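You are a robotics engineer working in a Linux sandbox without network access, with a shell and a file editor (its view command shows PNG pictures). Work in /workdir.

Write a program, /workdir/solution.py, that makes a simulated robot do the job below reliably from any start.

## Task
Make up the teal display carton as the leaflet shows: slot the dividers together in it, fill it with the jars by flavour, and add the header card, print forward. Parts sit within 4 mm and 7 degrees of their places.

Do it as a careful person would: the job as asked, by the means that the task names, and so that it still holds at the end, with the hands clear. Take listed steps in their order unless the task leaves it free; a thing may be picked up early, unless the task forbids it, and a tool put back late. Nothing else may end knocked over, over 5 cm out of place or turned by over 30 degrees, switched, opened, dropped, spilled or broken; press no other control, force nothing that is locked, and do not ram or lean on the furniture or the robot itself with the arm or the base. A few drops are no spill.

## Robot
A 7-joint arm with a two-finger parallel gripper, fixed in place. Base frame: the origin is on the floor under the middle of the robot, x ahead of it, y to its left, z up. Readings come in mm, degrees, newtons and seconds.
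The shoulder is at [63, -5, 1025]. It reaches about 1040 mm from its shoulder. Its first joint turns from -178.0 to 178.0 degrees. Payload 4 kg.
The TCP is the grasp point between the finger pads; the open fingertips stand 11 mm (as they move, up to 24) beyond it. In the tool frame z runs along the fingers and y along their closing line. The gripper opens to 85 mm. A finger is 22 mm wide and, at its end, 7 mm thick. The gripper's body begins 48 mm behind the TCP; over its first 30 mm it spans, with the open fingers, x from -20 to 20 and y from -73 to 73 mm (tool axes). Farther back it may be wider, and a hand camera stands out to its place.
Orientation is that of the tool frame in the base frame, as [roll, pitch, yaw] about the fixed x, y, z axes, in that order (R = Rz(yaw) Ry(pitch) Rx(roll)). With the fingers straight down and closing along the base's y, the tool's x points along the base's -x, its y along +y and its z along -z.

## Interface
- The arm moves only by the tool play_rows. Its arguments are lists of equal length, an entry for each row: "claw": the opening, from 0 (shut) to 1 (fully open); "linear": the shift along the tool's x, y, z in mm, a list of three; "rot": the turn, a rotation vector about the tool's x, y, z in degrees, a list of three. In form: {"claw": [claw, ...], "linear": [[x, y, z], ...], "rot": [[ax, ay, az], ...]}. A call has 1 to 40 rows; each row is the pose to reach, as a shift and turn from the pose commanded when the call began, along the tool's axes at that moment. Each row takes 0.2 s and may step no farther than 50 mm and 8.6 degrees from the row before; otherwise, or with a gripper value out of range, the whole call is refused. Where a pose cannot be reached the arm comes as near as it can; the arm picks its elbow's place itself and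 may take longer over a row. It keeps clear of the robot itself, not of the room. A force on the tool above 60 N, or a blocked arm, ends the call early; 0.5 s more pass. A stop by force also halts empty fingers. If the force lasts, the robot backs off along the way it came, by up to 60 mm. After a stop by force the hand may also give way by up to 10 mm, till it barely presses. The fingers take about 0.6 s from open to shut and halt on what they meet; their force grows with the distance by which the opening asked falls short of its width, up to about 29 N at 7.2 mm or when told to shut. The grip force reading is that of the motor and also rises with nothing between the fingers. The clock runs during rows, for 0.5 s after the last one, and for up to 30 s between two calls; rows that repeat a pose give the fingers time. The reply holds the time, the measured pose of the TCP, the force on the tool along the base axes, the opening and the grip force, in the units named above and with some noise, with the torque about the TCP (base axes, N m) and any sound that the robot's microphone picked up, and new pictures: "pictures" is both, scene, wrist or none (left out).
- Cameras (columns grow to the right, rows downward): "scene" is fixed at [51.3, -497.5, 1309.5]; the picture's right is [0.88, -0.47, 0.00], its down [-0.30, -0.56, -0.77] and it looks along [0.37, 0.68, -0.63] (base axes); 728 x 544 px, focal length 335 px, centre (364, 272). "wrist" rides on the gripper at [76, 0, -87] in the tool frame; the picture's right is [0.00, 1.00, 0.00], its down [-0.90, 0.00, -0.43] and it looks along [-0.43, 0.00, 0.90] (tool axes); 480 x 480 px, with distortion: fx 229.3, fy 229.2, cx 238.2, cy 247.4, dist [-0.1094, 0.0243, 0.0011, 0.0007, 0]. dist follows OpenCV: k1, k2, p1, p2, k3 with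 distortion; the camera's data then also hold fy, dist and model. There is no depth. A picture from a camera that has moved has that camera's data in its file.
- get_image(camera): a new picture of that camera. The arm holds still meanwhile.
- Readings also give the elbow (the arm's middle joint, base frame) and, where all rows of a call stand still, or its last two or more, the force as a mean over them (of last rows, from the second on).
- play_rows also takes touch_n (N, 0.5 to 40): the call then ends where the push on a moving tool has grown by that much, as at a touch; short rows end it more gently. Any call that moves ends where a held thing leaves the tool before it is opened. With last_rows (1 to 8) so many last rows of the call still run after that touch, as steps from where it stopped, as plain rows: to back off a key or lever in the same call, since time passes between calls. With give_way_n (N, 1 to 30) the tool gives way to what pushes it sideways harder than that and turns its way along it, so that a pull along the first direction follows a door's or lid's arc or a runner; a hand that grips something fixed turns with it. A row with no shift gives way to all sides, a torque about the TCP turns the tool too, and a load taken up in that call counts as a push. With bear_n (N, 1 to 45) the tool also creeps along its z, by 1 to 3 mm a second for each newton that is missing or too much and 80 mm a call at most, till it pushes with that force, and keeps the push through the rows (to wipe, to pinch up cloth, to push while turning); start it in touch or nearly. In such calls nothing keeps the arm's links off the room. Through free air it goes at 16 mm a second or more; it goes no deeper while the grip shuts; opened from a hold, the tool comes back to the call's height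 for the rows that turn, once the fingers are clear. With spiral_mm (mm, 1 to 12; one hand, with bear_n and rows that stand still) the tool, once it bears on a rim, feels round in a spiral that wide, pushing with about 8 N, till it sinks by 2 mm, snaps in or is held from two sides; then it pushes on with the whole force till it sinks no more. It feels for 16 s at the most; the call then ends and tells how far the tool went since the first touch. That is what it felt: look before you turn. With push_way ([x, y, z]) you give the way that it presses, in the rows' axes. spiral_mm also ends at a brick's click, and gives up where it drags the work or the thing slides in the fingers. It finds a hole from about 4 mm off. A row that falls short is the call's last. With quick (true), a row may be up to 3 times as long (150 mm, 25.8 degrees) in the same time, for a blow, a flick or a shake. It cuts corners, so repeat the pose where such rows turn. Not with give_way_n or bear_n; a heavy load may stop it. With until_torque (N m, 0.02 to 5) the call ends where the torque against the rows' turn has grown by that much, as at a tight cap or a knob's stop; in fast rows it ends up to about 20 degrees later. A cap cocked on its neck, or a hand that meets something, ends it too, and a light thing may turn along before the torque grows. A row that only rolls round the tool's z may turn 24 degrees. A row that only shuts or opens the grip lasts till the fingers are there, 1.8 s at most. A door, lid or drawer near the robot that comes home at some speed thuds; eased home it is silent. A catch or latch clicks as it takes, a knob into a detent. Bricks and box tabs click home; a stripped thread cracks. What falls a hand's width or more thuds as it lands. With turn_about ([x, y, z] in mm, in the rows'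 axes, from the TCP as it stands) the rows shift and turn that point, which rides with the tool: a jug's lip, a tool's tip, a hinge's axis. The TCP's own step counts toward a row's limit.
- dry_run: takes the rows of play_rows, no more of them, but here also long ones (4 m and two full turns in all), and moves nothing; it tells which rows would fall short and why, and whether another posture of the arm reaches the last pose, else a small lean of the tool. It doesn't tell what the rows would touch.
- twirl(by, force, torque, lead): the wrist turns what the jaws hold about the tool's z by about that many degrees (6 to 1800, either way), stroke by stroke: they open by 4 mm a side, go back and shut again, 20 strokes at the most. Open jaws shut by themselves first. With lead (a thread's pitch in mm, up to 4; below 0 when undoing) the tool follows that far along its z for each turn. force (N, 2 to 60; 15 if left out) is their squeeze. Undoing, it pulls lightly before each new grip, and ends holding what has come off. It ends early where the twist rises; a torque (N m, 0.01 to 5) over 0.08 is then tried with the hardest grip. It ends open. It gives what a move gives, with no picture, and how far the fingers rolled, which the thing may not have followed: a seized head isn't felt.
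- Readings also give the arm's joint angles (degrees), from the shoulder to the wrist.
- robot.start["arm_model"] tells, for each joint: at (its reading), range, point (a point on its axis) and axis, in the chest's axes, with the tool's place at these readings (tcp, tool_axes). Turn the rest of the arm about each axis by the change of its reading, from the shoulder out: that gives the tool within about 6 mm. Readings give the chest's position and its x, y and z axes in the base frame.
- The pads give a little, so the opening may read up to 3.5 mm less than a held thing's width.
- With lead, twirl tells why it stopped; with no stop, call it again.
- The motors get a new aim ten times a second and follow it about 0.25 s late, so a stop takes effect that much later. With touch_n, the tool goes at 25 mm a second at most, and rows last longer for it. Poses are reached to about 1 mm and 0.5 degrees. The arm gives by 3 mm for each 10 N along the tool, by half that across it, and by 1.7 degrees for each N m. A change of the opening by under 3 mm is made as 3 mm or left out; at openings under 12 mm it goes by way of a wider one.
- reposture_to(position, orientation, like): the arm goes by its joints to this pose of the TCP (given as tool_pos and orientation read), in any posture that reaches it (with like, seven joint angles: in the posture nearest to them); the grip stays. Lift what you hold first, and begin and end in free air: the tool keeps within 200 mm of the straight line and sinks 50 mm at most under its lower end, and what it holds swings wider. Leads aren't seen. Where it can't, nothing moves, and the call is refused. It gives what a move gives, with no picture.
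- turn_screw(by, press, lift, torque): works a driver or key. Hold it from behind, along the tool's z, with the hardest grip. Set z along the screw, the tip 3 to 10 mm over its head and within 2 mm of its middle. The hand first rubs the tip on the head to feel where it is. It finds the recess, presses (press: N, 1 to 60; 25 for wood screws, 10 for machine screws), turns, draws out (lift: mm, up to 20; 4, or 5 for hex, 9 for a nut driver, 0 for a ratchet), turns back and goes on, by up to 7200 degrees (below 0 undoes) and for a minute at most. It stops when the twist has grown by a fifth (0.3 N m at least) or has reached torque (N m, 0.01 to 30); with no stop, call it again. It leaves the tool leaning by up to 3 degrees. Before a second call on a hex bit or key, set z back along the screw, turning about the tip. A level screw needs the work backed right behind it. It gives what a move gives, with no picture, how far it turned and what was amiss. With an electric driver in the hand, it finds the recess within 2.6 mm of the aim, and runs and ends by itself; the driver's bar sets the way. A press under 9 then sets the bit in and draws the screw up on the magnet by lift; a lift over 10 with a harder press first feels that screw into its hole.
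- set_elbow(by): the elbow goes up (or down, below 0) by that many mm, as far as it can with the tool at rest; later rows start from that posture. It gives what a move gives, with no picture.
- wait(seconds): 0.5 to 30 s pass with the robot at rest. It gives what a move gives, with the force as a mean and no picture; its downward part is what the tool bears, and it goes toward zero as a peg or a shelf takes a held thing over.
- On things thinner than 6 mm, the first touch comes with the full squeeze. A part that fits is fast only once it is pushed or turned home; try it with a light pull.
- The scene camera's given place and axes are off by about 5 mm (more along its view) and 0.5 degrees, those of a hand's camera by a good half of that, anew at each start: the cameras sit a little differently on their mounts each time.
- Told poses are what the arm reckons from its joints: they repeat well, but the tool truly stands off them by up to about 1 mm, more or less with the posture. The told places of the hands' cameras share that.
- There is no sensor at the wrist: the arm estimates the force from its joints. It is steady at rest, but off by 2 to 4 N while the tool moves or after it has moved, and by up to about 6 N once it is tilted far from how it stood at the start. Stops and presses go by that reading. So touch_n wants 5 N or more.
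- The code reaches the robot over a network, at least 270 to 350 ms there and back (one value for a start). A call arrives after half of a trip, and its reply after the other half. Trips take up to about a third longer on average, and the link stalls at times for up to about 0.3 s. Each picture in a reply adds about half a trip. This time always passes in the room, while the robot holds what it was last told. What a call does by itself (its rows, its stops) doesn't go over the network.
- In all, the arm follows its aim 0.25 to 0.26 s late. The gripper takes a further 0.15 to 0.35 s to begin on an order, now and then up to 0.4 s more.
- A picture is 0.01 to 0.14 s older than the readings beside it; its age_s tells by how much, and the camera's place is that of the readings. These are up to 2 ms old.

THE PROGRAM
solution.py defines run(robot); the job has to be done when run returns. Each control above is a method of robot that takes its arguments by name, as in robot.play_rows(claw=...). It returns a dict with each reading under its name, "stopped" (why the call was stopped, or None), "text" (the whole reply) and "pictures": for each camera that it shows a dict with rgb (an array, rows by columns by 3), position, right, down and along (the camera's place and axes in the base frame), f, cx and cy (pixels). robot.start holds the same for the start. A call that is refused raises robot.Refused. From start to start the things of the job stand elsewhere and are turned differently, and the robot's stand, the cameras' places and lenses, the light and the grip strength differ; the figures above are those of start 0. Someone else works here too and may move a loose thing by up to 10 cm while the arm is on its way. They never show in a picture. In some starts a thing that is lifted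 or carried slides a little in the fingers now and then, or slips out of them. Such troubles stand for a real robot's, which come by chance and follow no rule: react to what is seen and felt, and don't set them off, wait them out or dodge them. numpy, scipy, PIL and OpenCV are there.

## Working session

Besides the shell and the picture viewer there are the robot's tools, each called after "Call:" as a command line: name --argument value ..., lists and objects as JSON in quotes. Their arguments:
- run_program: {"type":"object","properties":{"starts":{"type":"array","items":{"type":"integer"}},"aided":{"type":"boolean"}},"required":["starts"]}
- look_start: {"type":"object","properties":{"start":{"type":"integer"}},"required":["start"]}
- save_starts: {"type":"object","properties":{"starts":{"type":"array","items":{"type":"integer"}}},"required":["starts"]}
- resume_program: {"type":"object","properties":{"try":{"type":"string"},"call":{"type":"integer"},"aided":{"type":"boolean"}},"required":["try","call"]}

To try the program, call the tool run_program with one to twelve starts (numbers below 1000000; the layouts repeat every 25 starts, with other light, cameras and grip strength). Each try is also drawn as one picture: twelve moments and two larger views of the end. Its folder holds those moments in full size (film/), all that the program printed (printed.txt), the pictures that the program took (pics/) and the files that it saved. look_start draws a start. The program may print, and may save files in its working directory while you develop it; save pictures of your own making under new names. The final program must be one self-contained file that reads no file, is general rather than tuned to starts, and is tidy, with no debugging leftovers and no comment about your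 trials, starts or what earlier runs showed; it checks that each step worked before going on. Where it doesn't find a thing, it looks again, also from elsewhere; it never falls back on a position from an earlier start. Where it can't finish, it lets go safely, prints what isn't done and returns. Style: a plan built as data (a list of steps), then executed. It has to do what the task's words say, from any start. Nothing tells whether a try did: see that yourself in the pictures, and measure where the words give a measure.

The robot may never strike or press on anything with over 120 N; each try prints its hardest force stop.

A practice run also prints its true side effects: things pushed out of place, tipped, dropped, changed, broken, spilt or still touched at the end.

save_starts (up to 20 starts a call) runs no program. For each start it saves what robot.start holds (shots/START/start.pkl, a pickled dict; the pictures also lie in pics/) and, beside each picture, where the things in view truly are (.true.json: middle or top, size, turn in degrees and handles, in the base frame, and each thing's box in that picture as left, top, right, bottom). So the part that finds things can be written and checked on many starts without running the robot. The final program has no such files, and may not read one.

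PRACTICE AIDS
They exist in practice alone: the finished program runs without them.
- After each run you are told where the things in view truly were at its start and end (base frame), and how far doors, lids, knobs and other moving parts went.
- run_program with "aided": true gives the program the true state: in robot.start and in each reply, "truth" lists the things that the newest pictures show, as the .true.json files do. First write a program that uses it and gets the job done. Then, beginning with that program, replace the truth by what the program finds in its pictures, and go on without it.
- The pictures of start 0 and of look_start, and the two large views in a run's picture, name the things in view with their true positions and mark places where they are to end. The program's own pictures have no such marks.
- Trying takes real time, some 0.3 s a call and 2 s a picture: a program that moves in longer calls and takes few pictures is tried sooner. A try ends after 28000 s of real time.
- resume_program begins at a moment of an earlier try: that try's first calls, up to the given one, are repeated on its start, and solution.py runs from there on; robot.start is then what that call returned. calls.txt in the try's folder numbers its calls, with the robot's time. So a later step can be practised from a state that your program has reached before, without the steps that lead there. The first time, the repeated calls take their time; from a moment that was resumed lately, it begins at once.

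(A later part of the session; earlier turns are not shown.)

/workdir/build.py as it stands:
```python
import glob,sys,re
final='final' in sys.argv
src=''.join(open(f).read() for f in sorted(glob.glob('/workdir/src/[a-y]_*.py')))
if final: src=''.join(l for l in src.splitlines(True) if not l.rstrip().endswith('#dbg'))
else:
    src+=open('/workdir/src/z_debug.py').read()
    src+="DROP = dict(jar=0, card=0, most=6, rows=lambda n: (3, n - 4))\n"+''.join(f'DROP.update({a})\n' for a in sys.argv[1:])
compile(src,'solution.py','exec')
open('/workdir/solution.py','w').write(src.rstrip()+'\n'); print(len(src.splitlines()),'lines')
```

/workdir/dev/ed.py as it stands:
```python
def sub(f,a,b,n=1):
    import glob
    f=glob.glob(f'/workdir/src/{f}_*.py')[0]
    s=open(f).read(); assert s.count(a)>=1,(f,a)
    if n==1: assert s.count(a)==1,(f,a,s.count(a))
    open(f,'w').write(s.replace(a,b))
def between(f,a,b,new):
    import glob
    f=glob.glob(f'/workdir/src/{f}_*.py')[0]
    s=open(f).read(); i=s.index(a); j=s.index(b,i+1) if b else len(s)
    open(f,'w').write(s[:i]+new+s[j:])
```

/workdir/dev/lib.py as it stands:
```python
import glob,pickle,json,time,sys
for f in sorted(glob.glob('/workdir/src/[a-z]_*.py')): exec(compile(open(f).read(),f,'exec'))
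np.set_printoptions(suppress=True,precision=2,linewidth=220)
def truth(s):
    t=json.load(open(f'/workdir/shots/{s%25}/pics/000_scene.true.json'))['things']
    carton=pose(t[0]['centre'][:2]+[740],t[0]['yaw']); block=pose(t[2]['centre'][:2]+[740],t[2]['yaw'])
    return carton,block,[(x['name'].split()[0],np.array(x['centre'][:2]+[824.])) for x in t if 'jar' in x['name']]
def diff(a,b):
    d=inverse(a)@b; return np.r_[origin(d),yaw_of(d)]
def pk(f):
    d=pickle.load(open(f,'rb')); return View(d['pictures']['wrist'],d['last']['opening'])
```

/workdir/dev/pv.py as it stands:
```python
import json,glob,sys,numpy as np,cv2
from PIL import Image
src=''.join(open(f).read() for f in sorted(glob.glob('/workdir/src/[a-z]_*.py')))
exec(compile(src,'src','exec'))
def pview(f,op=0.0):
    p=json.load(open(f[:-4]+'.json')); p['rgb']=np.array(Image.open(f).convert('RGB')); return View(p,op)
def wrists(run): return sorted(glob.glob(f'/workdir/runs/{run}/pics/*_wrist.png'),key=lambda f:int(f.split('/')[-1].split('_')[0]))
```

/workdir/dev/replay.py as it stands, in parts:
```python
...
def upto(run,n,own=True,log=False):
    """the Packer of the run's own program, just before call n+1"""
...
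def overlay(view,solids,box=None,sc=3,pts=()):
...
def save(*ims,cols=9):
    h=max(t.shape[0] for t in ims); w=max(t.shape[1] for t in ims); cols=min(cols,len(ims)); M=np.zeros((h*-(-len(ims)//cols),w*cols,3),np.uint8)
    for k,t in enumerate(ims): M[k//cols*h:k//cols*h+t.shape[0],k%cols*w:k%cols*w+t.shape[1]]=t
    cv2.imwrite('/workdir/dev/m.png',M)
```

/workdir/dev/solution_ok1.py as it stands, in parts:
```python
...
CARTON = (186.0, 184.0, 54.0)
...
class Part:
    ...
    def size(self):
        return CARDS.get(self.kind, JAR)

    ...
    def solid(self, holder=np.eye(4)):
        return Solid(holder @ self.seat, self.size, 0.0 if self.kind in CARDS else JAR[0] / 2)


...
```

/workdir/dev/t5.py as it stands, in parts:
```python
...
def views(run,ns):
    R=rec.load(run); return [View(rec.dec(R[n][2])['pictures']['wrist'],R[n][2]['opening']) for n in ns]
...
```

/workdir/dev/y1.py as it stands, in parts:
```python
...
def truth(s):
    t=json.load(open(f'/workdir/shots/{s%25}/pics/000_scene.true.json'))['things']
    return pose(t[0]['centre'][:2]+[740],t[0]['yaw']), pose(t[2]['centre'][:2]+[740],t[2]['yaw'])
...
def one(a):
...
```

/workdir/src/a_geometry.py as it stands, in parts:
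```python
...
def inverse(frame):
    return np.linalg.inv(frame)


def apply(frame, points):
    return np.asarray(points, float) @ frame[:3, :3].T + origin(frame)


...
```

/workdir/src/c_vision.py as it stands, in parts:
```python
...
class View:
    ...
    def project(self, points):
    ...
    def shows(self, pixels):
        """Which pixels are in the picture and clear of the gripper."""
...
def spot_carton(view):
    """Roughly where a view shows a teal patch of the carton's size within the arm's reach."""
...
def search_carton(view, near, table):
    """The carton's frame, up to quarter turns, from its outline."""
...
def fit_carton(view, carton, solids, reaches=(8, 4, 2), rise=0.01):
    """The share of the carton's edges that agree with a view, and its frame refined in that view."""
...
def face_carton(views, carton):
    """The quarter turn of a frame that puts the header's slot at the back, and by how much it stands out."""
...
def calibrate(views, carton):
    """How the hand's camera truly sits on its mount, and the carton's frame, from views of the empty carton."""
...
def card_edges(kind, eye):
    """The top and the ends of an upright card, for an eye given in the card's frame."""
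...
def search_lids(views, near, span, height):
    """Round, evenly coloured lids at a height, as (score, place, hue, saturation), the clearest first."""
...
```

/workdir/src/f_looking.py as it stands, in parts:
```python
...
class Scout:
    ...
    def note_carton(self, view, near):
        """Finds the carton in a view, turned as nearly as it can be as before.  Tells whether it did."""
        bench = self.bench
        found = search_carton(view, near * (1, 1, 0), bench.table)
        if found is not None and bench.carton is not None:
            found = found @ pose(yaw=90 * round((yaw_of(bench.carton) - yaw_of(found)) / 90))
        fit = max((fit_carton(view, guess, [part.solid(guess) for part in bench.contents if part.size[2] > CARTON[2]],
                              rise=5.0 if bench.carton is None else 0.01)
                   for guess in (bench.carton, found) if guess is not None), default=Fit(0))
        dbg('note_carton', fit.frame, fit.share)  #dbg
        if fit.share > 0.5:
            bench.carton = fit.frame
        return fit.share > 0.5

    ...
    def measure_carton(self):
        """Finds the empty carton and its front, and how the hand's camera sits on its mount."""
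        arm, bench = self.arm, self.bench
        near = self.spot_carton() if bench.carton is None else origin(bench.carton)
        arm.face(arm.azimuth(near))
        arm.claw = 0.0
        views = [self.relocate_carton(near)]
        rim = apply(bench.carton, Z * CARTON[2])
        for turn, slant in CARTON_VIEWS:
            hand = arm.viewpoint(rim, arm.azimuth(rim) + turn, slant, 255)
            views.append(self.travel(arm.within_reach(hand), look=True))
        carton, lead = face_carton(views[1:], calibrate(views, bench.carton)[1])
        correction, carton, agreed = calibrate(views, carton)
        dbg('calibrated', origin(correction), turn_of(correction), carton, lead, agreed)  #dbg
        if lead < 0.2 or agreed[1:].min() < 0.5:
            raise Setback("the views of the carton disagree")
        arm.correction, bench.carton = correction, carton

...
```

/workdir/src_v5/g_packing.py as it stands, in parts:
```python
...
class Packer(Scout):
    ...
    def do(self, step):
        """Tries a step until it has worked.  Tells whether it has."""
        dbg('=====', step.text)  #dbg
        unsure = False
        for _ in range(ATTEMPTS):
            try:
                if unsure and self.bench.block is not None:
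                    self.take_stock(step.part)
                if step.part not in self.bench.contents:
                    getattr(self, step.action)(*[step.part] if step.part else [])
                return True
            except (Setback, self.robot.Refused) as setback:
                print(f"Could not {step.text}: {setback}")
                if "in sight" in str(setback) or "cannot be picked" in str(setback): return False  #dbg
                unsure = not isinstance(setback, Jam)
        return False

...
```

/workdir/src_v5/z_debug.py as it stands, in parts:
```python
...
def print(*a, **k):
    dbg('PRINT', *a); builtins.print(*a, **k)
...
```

```bash
cd /workdir/dev && cat > /tmp/a.py <<'E'
exec(open('/workdir/dev/y1.py').read().split('def one(')[0])
_LOG[0]=sys.stdout
run='032_start421'; fs=wrists(run); V=[pview(f) for f in fs[2:16]]
for f,v in zip(fs[2:],V): dbg(f[-14:],v.eye)
near=spot_carton(pview(f'/workdir/runs/{run}/pics/002_scene.png',None)); dbg(near,truth(421)[0])
f=search_carton(V[0],near,740); dbg(f); fit=fit_carton(V[0],f,[],rise=5.); dbg(fit.frame,fit.share)
V=V[:6]; c=calibrate(V,fit.frame); dbg(*c); carton,lead=face_carton(V[1:],c[1]); dbg(lead,*calibrate(V,carton))
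E
python3 /tmp/a.py; python3 - <<'E'
import glob,re,numpy as np,collections
np.set_printoptions(suppress=True,precision=2,linewidth=200)
D=collections.defaultdict(list)
for f in sorted(glob.glob('/workdir/runs/0*/log.txt')):
    if f.split('/')[3][:3] not in ('017','018','019','025','027'): continue
    step=''
    for l in open(f):
        w=l.split()
        if not w: continue
        if w[0]=='=====': step=w[1]
        if w[0] in('note_carton','sight_carton','lid_shift','sight_stray'): D[w[0],step].append(float(w[-1] if w[0]!='sight_stray' else w[1]))
        if w[0]=='sight_block':
            a=np.array(l.split('[')[1].split(']')[0].split(),float); D['sight_block mean',step].append(a.mean()); D['sight_block min',step].append(a.min())
        if w[0]=='fit_card': D['fit_card',step].append(float(w[-2][1:-1])/max(16,float(w[-1][1:-1])))
for k,v in sorted(D.items()): print(k,len(v),np.percentile(v,[0,2,10,50,100]))
E
```

```text
/005_wrist.png [462.7 -154.4 1205.3]
/006_wrist.png [484.6 68.6 1204.6]
/008_wrist.png [525.1 -230.5 1038.8]
/009_wrist.png [607.3 -126.8 1046.3]
/011_wrist.png [607.2 -179.9 1049]
/012_wrist.png [575.9 -220.5 1046.2]
/014_wrist.png [571.9 -88.6 1039.3]
/017_wrist.png [424.5 -119.4 1207.4]
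/018_wrist.png [531.8 -236.1 1038.7]
/020_wrist.png [613.8 -132.1 1045.7]
/021_wrist.png [614.7 -183.6 1049.5]
/023_wrist.png [582 -224.8 1046.6]
/027_wrist.png [578.5 -93 1039.3]
/029_wrist.png [434.6 -126.2 1204.6]
[610 -210 0] <585.0 -176.0 740.0|-138.0 -0.0 0.0>
<583.0 -174.0 740.0|42.0 -0.0 0.0>
fit_carton [-0.03 3.69 1.51 -0.49] [63] [135]
<580.5 -171.3 741.5|41.5 -0.0 0.0> 0.47
<0.8 -1.5 4.5|-0.1 -0.2 0.2> <584.2 -176.5 739.6|41.7 -0.0 0.0> [0.54 0.78 0.74 0.71 0.71 0.76]
0.72 <0.9 -1.6 4.4|-0.1 -0.2 0.2> <584.1 -176.4 739.6|-138.3 -0.0 0.0> [0.69 0.99 0.93 0.91 0.91 0.92]
('fit_card', 'slot') 384 [0.   0.47 0.5  0.98 1.  ]
('lid_shift', 'bring') 40 [0.9  0.95 0.97 1.   1.  ]
('lid_shift', 'check') 564 [0.   0.   0.93 1.   1.  ]
('lid_shift', 'put') 704 [0.   0.   0.   0.93 1.  ]
('note_carton', 'add') 26 [0.83 0.84 0.86 0.9  0.95]
('note_carton', 'bring') 4 [0.91 0.91 0.92 0.94 0.95]
('note_carton', 'check') 100 [0.82 0.83 0.88 0.93 0.99]
('note_carton', 'find') 102 [0.36 0.47 0.52 0.67 0.97]
('note_carton', 'put') 128 [0.61 0.62 0.74 0.94 0.99]
('note_carton', 'slot') 33 [0.63 0.63 0.64 0.77 0.97]
('sight_block mean', 'add') 58 [0.77 0.79 0.81 0.92 1.  ]
('sight_block mean', 'bring') 12 [0.72 0.73 0.76 0.97 1.  ]
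('sight_block mean', 'set') 82 [0.61 0.64 0.73 0.87 1.  ]
('sight_block mean', 'slot') 366 [0.48 0.57 0.67 0.88 1.  ]
('sight_block min', 'add') 58 [0.77 0.79 0.81 0.92 1.  ]
('sight_block min', 'bring') 12 [0.17 0.24 0.49 0.93 1.  ]
('sight_block min', 'set') 82 [0.55 0.6  0.68 0.82 1.  ]
('sight_block min', 'slot') 366 [0.   0.13 0.34 0.76 1.  ]
('sight_carton', 'add') 91 [0.37 0.5  0.79 0.94 1.  ]
('sight_carton', 'put') 277 [0.44 0.72 0.84 0.95 1.  ]
('sight_carton', 'slot') 572 [0.53 0.7  0.83 0.94 1.  ]
('sight_stray', 'put') 33 [0.22 0.22 0.3  0.44 0.84]
```

```bash
cd /workdir/dev && cat > /tmp/a.py <<'E'
exec(open('/workdir/dev/y1.py').read().split('def one(')[0])
_LOG[0]=sys.stdout
run='032_start421'; fs=wrists(run); V=[pview(f) for f in fs[3:16]]
near=spot_carton(pview(f'/workdir/runs/{run}/pics/002_scene.png',None)); dbg(near,truth(421)[0])
f=search_carton(V[0],near,740); dbg(f); fit=fit_carton(V[0],f,[],rise=5.); dbg(fit.frame,fit.share)
V=V[:6]; c=calibrate(V,fit.frame); dbg(*c); carton,lead=face_carton(V[1:],c[1]); dbg(lead,*calibrate(V,carton))
E
python3 /tmp/a.py; grep -h -B3 -A1 "^sight_carton.* 0\.[34][0-9]$" /workdir/runs/0{17,18,19,25,27}*/log.txt | cut -c1-150 | head -30;  grep -h "^sight_block" /workdir/runs/027*/log.txt | awk -F'[][]' '{n=split($2,a," "); s=0; for(i=1;i<=n;i++)s+=a[i]; if(s/n<0.62) print}' | cut -c1-200
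```

```text
[610 -210 0] <585.0 -176.0 740.0|-138.0 -0.0 0.0>
<580.0 -177.0 740.0|42.0 -0.0 0.0>
fit_carton [1.99 9.68 2.74 -0.27] [110] [168]
<575.0 -168.5 742.7|41.7 -0.0 0.0> 0.65
<1.1 -1.8 4.2|-0.1 -0.2 0.1> <578.8 -170.3 739.6|41.7 -0.0 0.0> [0.73 0.49 0.54 0.62 0.62 0.69]
0.00 <0.9 -2.1 4.6|-0.1 -0.2 0.1> <584.3 -176.5 739.4|41.8 -0.0 0.0> [0.78 0.76 0.74 0.71 0.78 0.77]
HELD orange <706.6 -168.9 890.6|-34.5 0.3 -0.1>
fit_carton [0.74 0.54 0 0.17] [22] [50]
fit_carton [0.96 0.75 0 0.39] [23] [50]
sight_carton <630.6 -153.1 739.3|-149.4 -0.0 0.0> moved <0.7 0.5 0.0|0.2 -0.0 0.0> 0.44
PRINT Could not put the orange jar in the back row: the carton is not where it was
--
fed 1.10
fit_carton [0.06 -0.05 -0 -0.05] [16] [34]
fit_carton [0.06 -0.04 -0 -0.06] [16] [34]
sight_carton <611.1 -182.4 739.5|56.3 -0.0 0.0> moved <0.1 -0.1 -0.0|-0.1 -0.0 0.0> 0.47
  #174 play_ 40 T t695 [536 -140.6 929.9] F [-0.5 2.1 1.4] op 3.10 q [-5 32 20 87 -13 63 -96]  
--
fit_carton [1.72 -2.56 0 -1.73] [12] [47]
fit_carton [-0.25 -9.09 0 -1.11] [17] [47]
fit_carton [-1.51 9.57 0 2.12] [12] [41]
sight_carton <602.7 -186.7 739.3|-91.2 -0.0 0.0> moved <1.2 -0.1 0.0|0.1 -0.0 0.0> 0.37
along -3.39
sight_block <790.1 -88.3 739.7|-136.2 -0.0 0.0> moved <0.7 -1.3 0.0|-0.1 -0.0 0.0> [1 0.17] [0.36 -0.5] [-0.17 -0.64]
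```

```bash
cd /workdir/dev && cat > /tmp/e.py <<'E'
import sys; sys.path.insert(0,'/workdir/dev')
from ed import *
sub('f','''        carton, lead = face_carton(views[1:], calibrate(views, bench.carton)[1])
        correction''','''        carton = calibrate(views, bench.carton)[1]
        carton, lead = face_carton(views[1:], calibrate(views, carton)[1])
        correction''')
sub('f','''        bench = self.bench
        found = search_carton(view, near * (1, 1, 0), bench.table)
''','''        bench = self.bench
        found = search_carton(view, near * (1, 1, 0), bench.table)
        rise, least = (5.0, 0.4) if bench.carton is None else (0.01, 0.5)
''')
sub('f','''        fit = max((fit_carton(view, guess, [part.solid(guess) for part in bench.contents if part.size[2] > CARTON[2]],
                              rise=5.0 if bench.carton is None else 0.01)
''','''        fit = max((fit_carton(view, guess, [part.solid(guess) for part in bench.contents if part.size[2] > CARTON[2]], rise=rise)
''')
sub('f','''        if fit.share > 0.5:
            bench.carton = fit.frame
        return fit.share > 0.5''','''        if fit.share > least:
            bench.carton = fit.frame
        return fit.share > least''')
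sub('g','''                if "in sight" in str(setback) or "cannot be picked" in str(setback): return False  #dbg
''','')
E
python3 /tmp/e.py; cd ..; python3 build.py
```

```text
1894 lines
```

Call:
run_program --starts '[401,404,501,510,513,516,521,524]' --aided true

```text
start 401: the program ran to its end; ended at 246 s after 52 calls; force stops 0; side effects: none; picture: runs/033_start401/film.png
truly, at the start (base frame, mm): display carton middle [620.0, -198.0, 767.0], turned -144.0 degrees; brown divider strip middle [749.0, 72.0, 771.0], turned -166.0 degrees; white divider strip middle [768.0, -7.0, 771.0], turned -166.0 degrees; brown divider strip middle [759.0, 33.0, 771.0], turned -166.0 degrees; white divider strip middle [778.0, -47.0, 771.0], turned -166.0 degrees; header card middle [788.0, -85.0, 821.0], turned -166.0 degrees; orange trial jar middle [716.0, 178.0, 782.0], turned -51.0 degrees; orange trial jar middle [476.0, -43.0, 782.0], turned -47.0 degrees; orange trial jar middle [486.0, -304.0, 782.0], turned -25.0 degrees; lemon trial jar middle [520.0, 44.0, 782.0], turned 25.0 degrees; lemon trial jar middle [371.0, -237.0, 782.0], turned -71.0 degrees; lemon trial jar middle [576.0, -389.0, 782.0], turned -28.0 degrees; guava trial jar middle [577.0, 92.0, 782.0], turned -43.0 degrees; guava trial jar middle [397.0, -148.0, 782.0], turned -55.0 degrees; guava trial jar middle [301.0, -180.0, 782.0], turned 164.0 degrees
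truly, at the end (base frame, mm): display carton middle [620.0, -198.0, 767.0], turned -144.0 degrees; brown divider strip middle [749.0, 72.0, 771.0], turned -166.0 degrees; white divider strip middle [768.0, -7.0, 771.0], turned -166.0 degrees; brown divider strip middle [759.0, 33.0, 771.0], turned -166.0 degrees; white divider strip middle [778.0, -47.0, 771.0], turned -166.0 degrees; header card middle [788.0, -85.0, 821.0], turned -166.0 degrees; orange trial jar middle [716.0, 178.0, 782.0], turned -51.0 degrees; orange trial jar middle [476.0, -43.0, 782.0], turned -47.0 degrees; orange trial jar middle [486.0, -304.0, 782.0], turned -25.0 degrees; lemon trial jar middle [520.0, 44.0, 782.0], turned 25.0 degrees; lemon trial jar middle [371.0, -237.0, 782.0], turned -71.0 degrees; lemon trial jar middle [576.0, -389.0, 782.0], turned -28.0 degrees; guava trial jar middle [577.0, 92.0, 782.0], turned -43.0 degrees; guava trial jar middle [397.0, -148.0, 782.0], turned -55.0 degrees; guava trial jar middle [301.0, -180.0, 782.0], turned 164.0 degrees; slotted block middle [769.0, -10.0, 751.0], turned -166.0 degrees
Could not slot in the back brown divider: the brown card is not where it was
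Could not slot in the back brown divider: the brown card is not where it was
Could not slot in the back brown divider: the brown card is not where it was
Could not slot in the back brown divider: the brown card is not where it was
Could not slot in the back brown divider: the brown card is not where it was
Could not slot in the back brown divider: the brown card is not where it was
Could not slot in the back brown divider: the brown card is not where it was
Not done: slot in the back brown divider; slot in the front brown divider; bring the header within reach; slot in the left white divider; set the header aside to make room for the hand; slot in the right white divider; put the orange jar in the back row; put the lemon jar in the back row; put the guava jar in the back row; put the orange jar in the middle row; put the lemon jar in the middle row; put the guava jar in the middle row; put the orange jar in the front row; put the lemon jar in the front row; put the guava jar in the front row; check the jars; bring the header's slot within reach; add the header card, print forward; put the carton back; check the display

start 404: the program ran to its end; ended at 1210 s after 282 calls; force stops 0; side effects: none; picture: runs/033_start404/film.png
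truly, at the start (base frame, mm): display carton middle [613.0, -155.0, 767.0], turned 137.0 degrees; brown divider strip middle [732.0, 22.0, 771.0], turned -129.0 degrees; white divider strip middle [796.0, -29.0, 771.0], turned -129.0 degrees; brown divider strip middle [764.0, -4.0, 771.0], turned -129.0 degrees; white divider strip middle [828.0, -55.0, 771.0], turned -129.0 degrees; header card middle [858.0, -79.0, 821.0], turned -129.0 degrees; orange trial jar middle [680.0, 127.0, 782.0], turned 172.0 degrees; orange trial jar middle [502.0, -64.0, 782.0], turned 118.0 degrees; orange trial jar middle [438.0, -302.0, 782.0], turned -36.0 degrees; lemon trial jar middle [534.0, 27.0, 782.0], turned -34.0 degrees; lemon trial jar middle [399.0, -230.0, 782.0], turned 135.0 degrees; lemon trial jar middle [540.0, -383.0, 782.0], turned 117.0 degrees; guava trial jar middle [608.0, 86.0, 782.0], turned -52.0 degrees; guava trial jar middle [398.0, -102.0, 782.0], turned 3.0 degrees; guava trial jar middle [342.0, -177.0, 782.0], turned -93.0 degrees
truly, at the end (base frame, mm): display carton middle [628.0, -158.0, 767.0], turned 137.0 degrees; brown divider strip middle [611.0, -176.0, 769.0], turned 137.0 degrees; white divider strip middle [652.0, -174.0, 769.0], turned -133.0 degrees; brown divider strip middle [650.0, -134.0, 769.0], turned 137.0 degrees; white divider strip middle [610.0, -136.0, 769.0], turned -133.0 degrees; header card middle [569.0, -221.0, 819.0], turned 137.0 degrees; orange trial jar middle [635.0, -235.0, 786.0], turned 142.0 degrees; orange trial jar middle [713.0, -150.0, 786.0], turned -64.0 degrees; orange trial jar middle [674.0, -192.0, 786.0], turned -27.0 degrees; lemon trial jar middle [633.0, -154.0, 786.0], turned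 -83.0 degrees; lemon trial jar middle [671.0, -113.0, 786.0], turned 147.0 degrees; lemon trial jar middle [593.0, -196.0, 786.0], turned 137.0 degrees; guava trial jar middle [551.0, -156.0, 786.0], turned -105.0 degrees; guava trial jar middle [590.0, -115.0, 786.0], turned -145.0 degrees; guava trial jar middle [629.0, -74.0, 786.0], turned 129.0 degrees; slotted block middle [797.0, -31.0, 751.0], turned -129.0 degrees
Could not put the orange jar in the front row: the orange jar did not go in
Could not put the orange jar in the front row: the orange jar has slipped out of the fingers
Could not put the orange jar in the front row: the orange jar has slipped out of the fingers
Could not check the display: not seen in its place: guava jar
Could not check the display: not seen in its place: guava jar
Could not check the display: not seen in its place: guava jar
Could not check the display: not seen in its place: guava jar
Could not check the display: not seen in its place: guava jar
Could not check the display: not seen in its place: guava jar
Could not check the display: not seen in its place: guava jar
Not done: check the display

start 501: the program ran to its end; ended at 782 s after 184 calls; force stops 0; side effects: none; picture: runs/033_start501/film.png
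truly, at the start (base frame, mm): display carton middle [620.0, -198.0, 767.0], turned -144.0 degrees; brown divider strip middle [749.0, 72.0, 771.0], turned -166.0 degrees; white divider strip middle [768.0, -7.0, 771.0], turned -166.0 degrees; brown divider strip middle [759.0, 33.0, 771.0], turned -166.0 degrees; white divider strip middle [778.0, -47.0, 771.0], turned -166.0 degrees; header card middle [788.0, -85.0, 821.0], turned -166.0 degrees; orange trial jar middle [716.0, 178.0, 782.0], turned -51.0 degrees; orange trial jar middle [476.0, -43.0, 782.0], turned -47.0 degrees; orange trial jar middle [486.0, -304.0, 782.0], turned -25.0 degrees; lemon trial jar middle [520.0, 44.0, 782.0], turned 25.0 degrees; lemon trial jar middle [371.0, -237.0, 782.0], turned -71.0 degrees; lemon trial jar middle [576.0, -389.0, 782.0], turned -28.0 degrees; guava trial jar middle [577.0, 92.0, 782.0], turned -43.0 degrees; guava trial jar middle [397.0, -148.0, 782.0], turned -55.0 degrees; guava trial jar middle [301.0, -180.0, 782.0], turned 164.0 degrees; slotted block middle [769.0, -10.0, 751.0], turned -166.0 degrees
truly, at the end (base frame, mm): display carton middle [630.0, -197.0, 767.0], turned -145.0 degrees; brown divider strip middle [644.0, -216.0, 769.0], turned -145.0 degrees; white divider strip middle [651.0, -177.0, 769.0], turned 125.0 degrees; brown divider strip middle [611.0, -169.0, 769.0], turned -145.0 degrees; white divider strip middle [604.0, -209.0, 769.0], turned 125.0 degrees; header card middle [679.0, -268.0, 819.0], turned -145.0 degrees; orange trial jar middle [707.0, -208.0, 786.0], turned -89.0 degrees; orange trial jar middle [641.0, -115.0, 786.0], turned 6.0 degrees; orange trial jar middle [676.0, -162.0, 786.0], turned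 21.0 degrees; lemon trial jar middle [628.0, -194.0, 786.0], turned 55.0 degrees; lemon trial jar middle [595.0, -147.0, 786.0], turned -111.0 degrees; lemon trial jar middle [660.0, -242.0, 786.0], turned 7.0 degrees; guava trial jar middle [615.0, -274.0, 786.0], turned -76.0 degrees; guava trial jar middle [581.0, -227.0, 786.0], turned -115.0 degrees; guava trial jar middle [549.0, -179.0, 786.0], turned 104.0 degrees; drink mix display leaflet middle [786.0, -400.0, 873.0], turned -139.0 degrees
The display is made up.

start 510: the program ran to its end; ended at 799 s after 188 calls; force stops 0; side effects: none; picture: runs/033_start510/film.png
truly, at the start (base frame, mm): display carton middle [604.0, -209.0, 767.0], turned 142.0 degrees; brown divider strip middle [764.0, 81.0, 771.0], turned -160.0 degrees; white divider strip middle [791.0, 3.0, 771.0], turned -160.0 degrees; brown divider strip middle [777.0, 42.0, 771.0], turned -160.0 degrees; white divider strip middle [805.0, -35.0, 771.0], turned -160.0 degrees; header card middle [818.0, -72.0, 821.0], turned -160.0 degrees; orange trial jar middle [619.0, 161.0, 782.0], turned -122.0 degrees; orange trial jar middle [483.0, -50.0, 782.0], turned 53.0 degrees; orange trial jar middle [475.0, -348.0, 782.0], turned 113.0 degrees; lemon trial jar middle [517.0, 14.0, 782.0], turned -42.0 degrees; lemon trial jar middle [403.0, -242.0, 782.0], turned 179.0 degrees; lemon trial jar middle [579.0, -393.0, 782.0], turned 137.0 degrees; guava trial jar middle [575.0, 84.0, 782.0], turned -36.0 degrees; guava trial jar middle [409.0, -114.0, 782.0], turned -52.0 degrees; guava trial jar middle [323.0, -130.0, 782.0], turned 139.0 degrees
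truly, at the end (base frame, mm): display carton middle [618.0, -209.0, 767.0], turned 143.0 degrees; brown divider strip middle [603.0, -229.0, 769.0], turned 143.0 degrees; white divider strip middle [643.0, -223.0, 769.0], turned -127.0 degrees; brown divider strip middle [637.0, -183.0, 769.0], turned 143.0 degrees; white divider strip middle [598.0, -189.0, 769.0], turned -126.0 degrees; header card middle [565.0, -278.0, 819.0], turned 143.0 degrees; orange trial jar middle [666.0, -240.0, 786.0], turned -134.0 degrees; orange trial jar middle [701.0, -192.0, 786.0], turned 18.0 degrees; orange trial jar middle [632.0, -286.0, 786.0], turned 124.0 degrees; lemon trial jar middle [620.0, -204.0, 786.0], turned -173.0 degrees; lemon trial jar middle [654.0, -160.0, 786.0], turned -162.0 degrees; lemon trial jar middle [586.0, -252.0, 786.0], turned 155.0 degrees; guava trial jar middle [540.0, -217.0, 786.0], turned -72.0 degrees; guava trial jar middle [575.0, -171.0, 786.0], turned -43.0 degrees; guava trial jar middle [608.0, -126.0, 786.0], turned 177.0 degrees; drink mix display leaflet middle [875.0, -309.0, 873.0], turned -130.0 degrees
Could not put the orange jar in the middle row: the orange jar is not where it was
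The display is made up.

start 513: the program ran to its end; ended at 938 s after 212 calls; force stops 0; side effects: none; picture: runs/033_start513/film.png
truly, at the start (base frame, mm): display carton middle [673.0, -154.0, 767.0], turned -135.0 degrees; brown divider strip middle [757.0, 122.0, 771.0], turned -159.0 degrees; white divider strip middle [787.0, 46.0, 771.0], turned -159.0 degrees; brown divider strip middle [772.0, 84.0, 771.0], turned -159.0 degrees; white divider strip middle [802.0, 8.0, 771.0], turned -159.0 degrees; header card middle [816.0, -29.0, 821.0], turned -159.0 degrees; orange trial jar middle [748.0, 240.0, 782.0], turned -135.0 degrees; orange trial jar middle [531.0, -25.0, 782.0], turned -56.0 degrees; orange trial jar middle [488.0, -273.0, 782.0], turned 171.0 degrees; lemon trial jar middle [574.0, 41.0, 782.0], turned 24.0 degrees; lemon trial jar middle [409.0, -195.0, 782.0], turned -77.0 degrees; lemon trial jar middle [596.0, -301.0, 782.0], turned -5.0 degrees; guava trial jar middle [626.0, 151.0, 782.0], turned -126.0 degrees; guava trial jar middle [460.0, -134.0, 782.0], turned -43.0 degrees; guava trial jar middle [353.0, -121.0, 782.0], turned -64.0 degrees
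truly, at the end (base frame, mm): display carton middle [686.0, -150.0, 767.0], turned -134.0 degrees; brown divider strip middle [703.0, -167.0, 769.0], turned -134.0 degrees; white divider strip middle [703.0, -127.0, 769.0], turned 136.0 degrees; brown divider strip middle [662.0, -128.0, 769.0], turned -134.0 degrees; white divider strip middle [663.0, -168.0, 769.0], turned 136.0 degrees; header card middle [747.0, -210.0, 819.0], turned -134.0 degrees; orange trial jar middle [765.0, -147.0, 786.0], turned -167.0 degrees; orange trial jar middle [683.0, -68.0, 786.0], turned -102.0 degrees; orange trial jar middle [724.0, -108.0, 786.0], turned 164.0 degrees; lemon trial jar middle [685.0, -147.0, 786.0], turned 46.0 degrees; lemon trial jar middle [642.0, -108.0, 786.0], turned -116.0 degrees; lemon trial jar middle [725.0, -187.0, 786.0], turned 34.0 degrees; guava trial jar middle [684.0, -230.0, 786.0], turned -138.0 degrees; guava trial jar middle [643.0, -189.0, 786.0], turned -81.0 degrees; guava trial jar middle [603.0, -149.0, 786.0], turned 47.0 degrees; drink mix display leaflet middle [812.0, -360.0, 873.0], turned -143.0 degrees
Could not slot in the front brown divider: the brown card is not where it was
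Could not slot in the front brown divider: the brown card is not where it was
Could not add the header card, print forward: the header card did not go in
The display is made up.

start 516: the program ran to its end; ended at 578 s after 86 calls; force stops 0; side effects: none; picture: runs/033_start516/film.png
truly, at the start (base frame, mm): display carton middle [617.0, -200.0, 767.0], turned -135.0 degrees; brown divider strip middle [752.0, 107.0, 771.0], turned -167.0 degrees; white divider strip middle [770.0, 27.0, 771.0], turned -167.0 degrees; brown divider strip middle [761.0, 67.0, 771.0], turned -167.0 degrees; white divider strip middle [779.0, -13.0, 771.0], turned -167.0 degrees; header card middle [787.0, -51.0, 821.0], turned -167.0 degrees; orange trial jar middle [647.0, 170.0, 782.0], turned -93.0 degrees; orange trial jar middle [497.0, -57.0, 782.0], turned -49.0 degrees; orange trial jar middle [463.0, -341.0, 782.0], turned 15.0 degrees; lemon trial jar middle [571.0, -13.0, 782.0], turned -33.0 degrees; lemon trial jar middle [424.0, -262.0, 782.0], turned -71.0 degrees; lemon trial jar middle [579.0, -449.0, 782.0], turned 161.0 degrees; guava trial jar middle [576.0, 94.0, 782.0], turned -50.0 degrees; guava trial jar middle [398.0, -118.0, 782.0], turned -40.0 degrees; guava trial jar middle [345.0, -212.0, 782.0], turned 19.0 degrees; slotted block middle [770.0, 24.0, 751.0], turned -167.0 degrees
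truly, at the end (base frame, mm): display carton middle [617.0, -200.0, 767.0], turned -135.0 degrees; brown divider strip middle [752.0, 107.0, 771.0], turned -167.0 degrees; white divider strip middle [770.0, 27.0, 771.0], turned -167.0 degrees; brown divider strip middle [761.0, 67.0, 771.0], turned -167.0 degrees; white divider strip middle [779.0, -13.0, 771.0], turned -167.0 degrees; header card middle [787.0, -51.0, 821.0], turned -167.0 degrees; orange trial jar middle [647.0, 170.0, 782.0], turned -93.0 degrees; orange trial jar middle [497.0, -57.0, 782.0], turned -49.0 degrees; orange trial jar middle [463.0, -341.0, 782.0], turned 15.0 degrees; lemon trial jar middle [571.0, -13.0, 782.0], turned -33.0 degrees; lemon trial jar middle [424.0, -262.0, 782.0], turned -71.0 degrees; lemon trial jar middle [579.0, -449.0, 782.0], turned 161.0 degrees; guava trial jar middle [576.0, 94.0, 782.0], turned -50.0 degrees; guava trial jar middle [398.0, -118.0, 782.0], turned -40.0 degrees; guava trial jar middle [345.0, -212.0, 782.0], turned 19.0 degrees; drink mix display leaflet middle [844.0, -327.0, 873.0], turned -142.0 degrees
Could not find the cards and the jars: some jars are not in sight
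Could not find the cards and the jars: some jars are not in sight
Could not find the cards and the jars: some jars are not in sight
Could not find the cards and the jars: some jars are not in sight
Could not find the cards and the jars: some jars are not in sight
Could not find the cards and the jars: some jars are not in sight
Could not find the cards and the jars: some jars are not in sight
Not done: find the cards and the jars; slot in the back brown divider; slot in the front brown divider; bring the header within reach; slot in the left white divider; set the header aside to make room for the hand; slot in the right white divider; put the orange jar in the back row; put the lemon jar in the back row; put the guava jar in the back row; put the orange jar in the middle row; put the lemon jar in the middle row; put the guava jar in the middle row; put the orange jar in the front row; put the lemon jar in the front row; put the guava jar in the front row; check the jars; bring the header's slot within reach; add the header card, print forward; put the carton back; check the display

start 521: the program ran to its end; ended at 803 s after 186 calls; force stops 0; side effects: none; picture: runs/033_start521/film.png
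truly, at the start (base frame, mm): display carton middle [585.0, -176.0, 767.0], turned -138.0 degrees; brown divider strip middle [703.0, 105.0, 771.0], turned -149.0 degrees; white divider strip middle [744.0, 34.0, 771.0], turned -149.0 degrees; brown divider strip middle [724.0, 69.0, 771.0], turned -149.0 degrees; white divider strip middle [765.0, -1.0, 771.0], turned -149.0 degrees; header card middle [785.0, -35.0, 821.0], turned -149.0 degrees; orange trial jar middle [633.0, 175.0, 782.0], turned -57.0 degrees; orange trial jar middle [466.0, -27.0, 782.0], turned -159.0 degrees; orange trial jar middle [442.0, -281.0, 782.0], turned 102.0 degrees; lemon trial jar middle [543.0, 23.0, 782.0], turned -41.0 degrees; lemon trial jar middle [389.0, -187.0, 782.0], turned -68.0 degrees; lemon trial jar middle [503.0, -351.0, 782.0], turned 103.0 degrees; guava trial jar middle [509.0, 110.0, 782.0], turned 159.0 degrees; guava trial jar middle [423.0, -99.0, 782.0], turned -111.0 degrees; guava trial jar middle [280.0, -183.0, 782.0], turned 54.0 degrees
truly, at the end (base frame, mm): display carton middle [599.0, -177.0, 767.0], turned -139.0 degrees; brown divider strip middle [615.0, -196.0, 769.0], turned -139.0 degrees; white divider strip middle [618.0, -155.0, 769.0], turned 131.0 degrees; brown divider strip middle [577.0, -153.0, 769.0], turned -139.0 degrees; white divider strip middle [575.0, -193.0, 769.0], turned 131.0 degrees; header card middle [656.0, -242.0, 819.0], turned -139.0 degrees; orange trial jar middle [678.0, -180.0, 786.0], turned -98.0 degrees; orange trial jar middle [603.0, -95.0, 786.0], turned 130.0 degrees; orange trial jar middle [640.0, -137.0, 786.0], turned 171.0 degrees; lemon trial jar middle [597.0, -175.0, 786.0], turned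 -6.0 degrees; lemon trial jar middle [559.0, -132.0, 786.0], turned -112.0 degrees; lemon trial jar middle [634.0, -217.0, 786.0], turned 147.0 degrees; guava trial jar middle [590.0, -255.0, 786.0], turned 102.0 degrees; guava trial jar middle [553.0, -213.0, 786.0], turned -25.0 degrees; guava trial jar middle [515.0, -170.0, 786.0], turned 0.0 degrees; drink mix display leaflet middle [814.0, -257.0, 873.0], turned -134.0 degrees
The display is made up.

start 524: the program ran to its end; ended at 866 s after 198 calls; force stops 0; side effects: none; picture: runs/033_start524/film.png
truly, at the start (base frame, mm): display carton middle [560.0, -170.0, 767.0], turned -48.0 degrees; brown divider strip middle [711.0, 53.0, 771.0], turned -157.0 degrees; white divider strip middle [743.0, -22.0, 771.0], turned -157.0 degrees; brown divider strip middle [727.0, 15.0, 771.0], turned -157.0 degrees; white divider strip middle [760.0, -60.0, 771.0], turned -157.0 degrees; header card middle [775.0, -96.0, 821.0], turned -157.0 degrees; orange trial jar middle [679.0, 144.0, 782.0], turned -10.0 degrees; orange trial jar middle [442.0, -81.0, 782.0], turned -49.0 degrees; orange trial jar middle [421.0, -352.0, 782.0], turned -17.0 degrees; lemon trial jar middle [489.0, -20.0, 782.0], turned 164.0 degrees; lemon trial jar middle [408.0, -247.0, 782.0], turned 39.0 degrees; lemon trial jar middle [513.0, -418.0, 782.0], turned -54.0 degrees; guava trial jar middle [584.0, 83.0, 782.0], turned -11.0 degrees; guava trial jar middle [382.0, -139.0, 782.0], turned -56.0 degrees; guava trial jar middle [325.0, -207.0, 782.0], turned -24.0 degrees
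truly, at the end (base frame, mm): display carton middle [577.0, -183.0, 767.0], turned -46.0 degrees; brown divider strip middle [594.0, -166.0, 769.0], turned 134.0 degrees; white divider strip middle [554.0, -166.0, 769.0], turned -136.0 degrees; brown divider strip middle [553.0, -206.0, 769.0], turned 134.0 degrees; white divider strip middle [593.0, -206.0, 769.0], turned -136.0 degrees; header card middle [639.0, -123.0, 819.0], turned -46.0 degrees; orange trial jar middle [575.0, -105.0, 786.0], turned -44.0 degrees; orange trial jar middle [493.0, -183.0, 786.0], turned 53.0 degrees; orange trial jar middle [535.0, -144.0, 786.0], turned 7.0 degrees; lemon trial jar middle [574.0, -186.0, 786.0], turned -138.0 degrees; lemon trial jar middle [535.0, -227.0, 786.0], turned 18.0 degrees; lemon trial jar middle [616.0, -146.0, 786.0], turned -30.0 degrees; guava trial jar middle [655.0, -187.0, 786.0], turned -17.0 degrees; guava trial jar middle [614.0, -227.0, 786.0], turned 43.0 degrees; guava trial jar middle [573.0, -267.0, 786.0], turned 95.0 degrees; drink mix display leaflet middle [839.0, -333.0, 873.0], turned -120.0 degrees
Could not slot in the front brown divider: the brown card did not go in
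The display is made up.
```

```bash
cd /workdir && grep -h "sight_block\|note_block" runs/033_start401/log.txt | head -4 | cut -c1-220; grep -h "sight_block\|note_block" runs/033_start513/log.txt | head -9 | cut -c1-220; grep -h "note_jars\|note_strays" runs/033_start516/log.txt | head -12 | cut -c1-260; cat > /tmp/a.py <<'E'
import sys; sys.path.insert(0,'/workdir/dev')
from replay import *
import re
ims=[]
for run,pat in (('033_start401','PRINT'),('033_start513','PRINT')):
    n=0
    for l in open(f'/workdir/runs/{run}/log.txt'):
        if l.startswith('  #'): n=int(l.split()[0][1:])
        if l.startswith(pat): break
    p=upto(run,n); v=p.arm.view; c=v.project(apply(p.bench.block,Z*50)).astype(int)
    x0=int(np.clip(c[0]-120,0,240)); y0=int(np.clip(c[1]-130,0,220))
    ims.append(overlay(v,[],(x0,y0,x0+240,y0+260),3,[apply(p.bench.block@k.seat,card_edges(k.kind,apply(inverse(p.bench.block@k.seat),v.eye))[:,:3]) for k in p.bench.stock])); print(n)
save(*ims)
E
python3 /tmp/a.py
```

```text
note_block <767.4 -5.2 739.3|-165.0 -0.0 0.0> 0 0.62 0.42 0.38 0.14 0.28 0.37 0.35 0.46
sight_block <769.3 -7.6 739.3|-165.0 -0.0 0.0> moved <-1.2 2.8 0.0|-0.1 -0.0 0.0> [0.32 0.32 0.5 0.61 0.18] [0 -0.05 0.06 0.01 -0.48] [0.27 0.15 -0.21 -0.38 -0.43]
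note_block <767.4 -5.8 739.3|-165.1 -0.0 0.0> 0 0.54 0.54 0.53 0.35 0.14 0.45 0.17 0.33 0.35
sight_block <769.3 -7.7 739.3|-165.0 -0.0 0.0> moved <-1.4 2.3 0.0|0.1 -0.0 0.0> [0.34 0.34 0.5 0.53 0.24] [0 -0 0.06 -0.02 -0.67] [0.36 0.17 -0.22 -0.43 -0.09]
note_block <786.5 46.0 739.5|-158.3 -0.0 0.0> 0 0.75
sight_block <787.8 45.5 739.5|-158.3 -0.0 0.0> moved <-1.0 1.0 0.0|0.0 -0.0 0.0> [0.32 0.74 0.79 0.74 0.4] [-0.03 -0.04 -0.02 0.07 -0.08] [0.2 0.16 -0.14 -0.29 0.52]
sight_block <787.5 45.3 739.5|-158.2 -0.0 0.0> moved <0.3 0.1 0.0|0.0 -0.0 0.0> [0.46 0.64 0.81 0.75 0.67] [-0.04 -0.15 0.1 0.18 -0.57] [0.44 0.2 -0.17 -0.54 1.06]
sight_block <786.3 44.6 739.5|-158.1 -0.0 0.0> moved <1.3 0.2 0.0|0.2 -0.0 0.0> [0.29 0.89 0.74 0.42] [-0.15 0.04 0.29 -0.62] [0.1 0.02 -0.2 1.41]
note_block <786.3 45.6 739.5|-158.2 -0.0 0.0> 0 0.76 0.75 0.55
sight_block <785.9 44.6 739.5|-158.0 -0.0 0.0> moved <0.8 0.8 0.0|0.1 -0.0 0.0> [0.29 0.87 0.76 0.53] [-0.15 0.1 0.24 -0.87] [0.09 0.01 -0.16 1.97]
note_block <785.5 45.0 739.5|-158.0 -0.0 0.0> 0 0.76 0.76 0.57 0.46
sight_block <786.2 44.9 739.5|-158.0 -0.0 0.0> moved <-0.6 0.4 0.0|0.0 -0.0 0.0> [0.32 0.97 0.82 0.65] [-0.19 0.13 0.3 -1.56] [0.02 0 -0.17 2.77]
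sight_block <787.3 45.0 739.5|-158.2 -0.0 0.0> moved <-1.0 0.3 0.0|-0.2 -0.0 0.0> [0.48 0.88 0.78 0.43] [-0.24 0.16 0.17 -0.16] [0.08 0.07 -0.24 2.56]
note_jars 3 l [ 425. -262.] g [ 345. -212.] g [ 399. -118.] o [ 463. -342.] o [497. -56.] g [577.  96.] l [ 581. -452.] l [571. -12.]
note_jars 3 l [ 425. -262.] g [ 345. -212.] g [ 399. -118.] o [ 463. -342.] o [497. -56.] g [577.  96.] l [ 579. -450.] l [571. -12.]
note_jars 3 l [ 425. -262.] g [ 345. -212.] o [ 463. -340.] o [497. -56.] g [577.  96.] g [ 397. -116.] l [ 579. -450.] l [571. -12.]
note_strays orange 0.32 <733.4 42.2 776.5|117.3 113.3 0.0>
note_jars 3 l [ 425. -262.] o [497. -56.] g [ 345. -212.] o [ 463. -342.] g [ 399. -116.] g [577.  96.] l [ 579. -450.] l [571. -12.]
note_strays orange 0.35 <656.7 175.9 814.1|-149.3 41.9 0.0>
note_jars 3 l [ 425. -262.] o [497. -56.] g [ 345. -212.] o [ 463. -342.] g [ 399. -116.] g [577.  96.] l [ 579. -450.] l [571. -12.]
note_strays orange 0.30 <682.8 -297.5 827.5|137.0 47.6 0.0>
note_jars 3 l [ 425. -262.] o [497. -56.] g [ 345. -212.] o [ 463. -342.] g [ 399. -116.] g [577.  96.] l [ 579. -450.] l [571. -12.]
note_strays orange 0.28 <735.1 39.3 777.6|112.0 110.9 0.0>
note_jars 3 l [ 425. -262.] o [497. -56.] g [ 345. -212.] o [ 463. -342.] g [ 399. -116.] g [577.  96.] l [ 579. -450.] l [571. -12.]
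note_strays orange 0.28 <735.3 39.0 776.6|111.5 111.1 0.0>
Could not slot in the back brown divider: the brown card is not where it was
15
Could not slot in the front brown divider: the brown card is not where it was
33
```

View /workdir/dev/m.png

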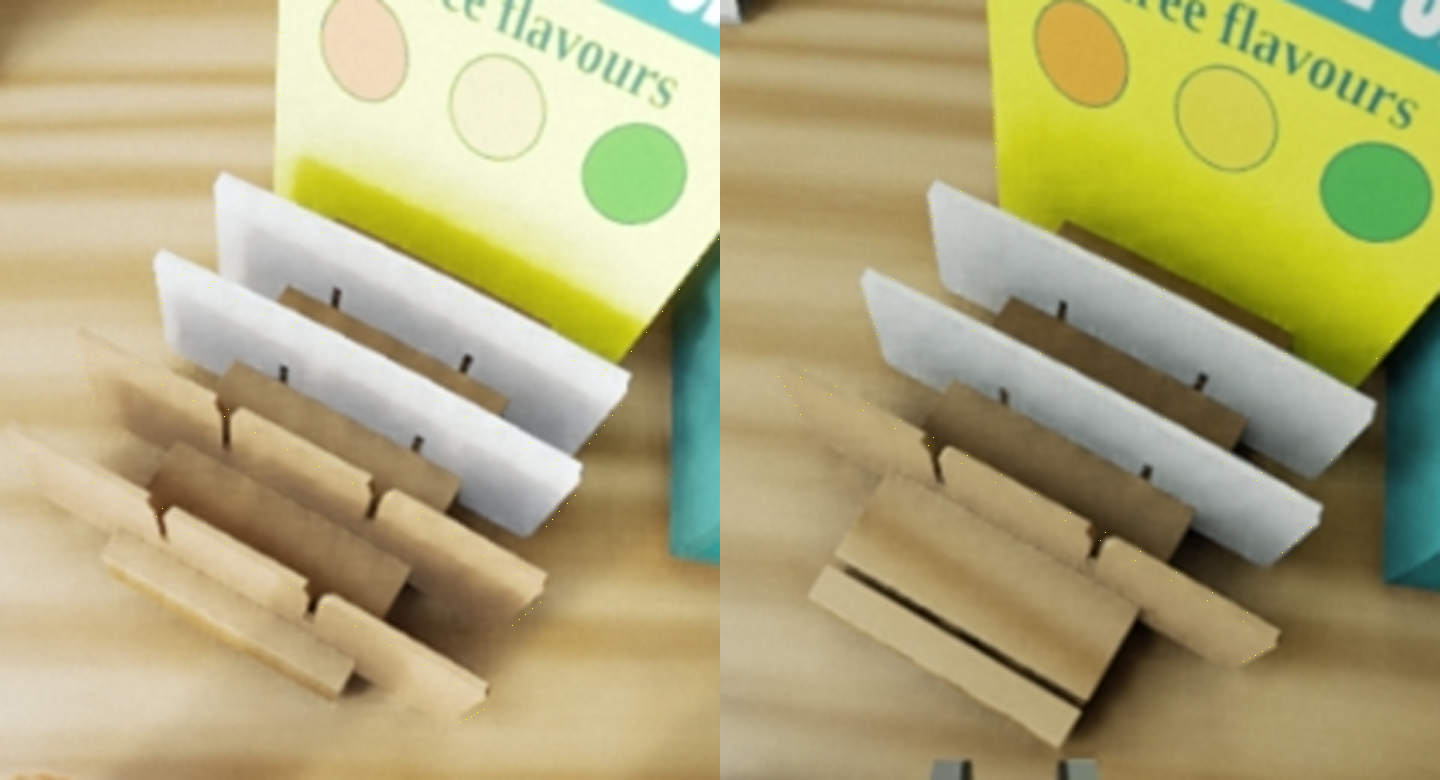

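```bash
cd /workdir && cat > /tmp/a.py <<'E'
exec(open('/workdir/dev/pv.py').read())
fs=wrists('033_start516')[8:17]; V=[pview(f) for f in fs]; P=np.array([647,170,824.]); ims=[]
for v in V:
    c=v.project(P); 
    if v.shows(c):
        builtins.print(v.eye,c,search_lids([v],P,60,824))
        ims.append(cv2.resize(cv2.getRectSubPix(v.rgb.astype(np.uint8),(90,90),tuple(map(float,c))),None,fx=3,fy=3))
builtins.print(search_lids(V,P,60,824))
Image.fromarray(np.hstack(ims)).save('/tmp/m.png')
E
python3 /tmp/a.py
```

```text
[ 469.  -147.7 1204.7] [ 41.88 248.98] [(np.float64(0.6245143353939057), array([649., 172., 824.]), np.float32(75.40025), np.float32(0.0013638953))]
[ 488.4   77.2 1203.6] [202.75 186.53] [(np.float64(0.4318564608693123), array([651., 172., 824.]), np.float32(59.94721), np.float32(0.055358138))]
[ 454.    35.8 1185.6] [154.52  28.69] [(np.float64(0.48257734179496764), array([651., 172., 824.]), np.float32(58.476433), np.float32(0.010384046))]
[ 518.9  187.3 1203.7] [275.55 218.47] [(np.float64(0.5344769775867462), array([651., 170., 824.]), np.float32(59.899612), np.float32(0.25489837))]
[ 594.4  -16.9 1204.2] [127.46 277.33] [(np.float64(0.6384111195802689), array([649., 172., 824.]), np.float32(87.62725), np.float32(0.0003812589))]
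[(np.float64(0.5416119194030762), array([649., 172., 824.]), np.float32(59.89739), np.float32(0.0625182))]
```

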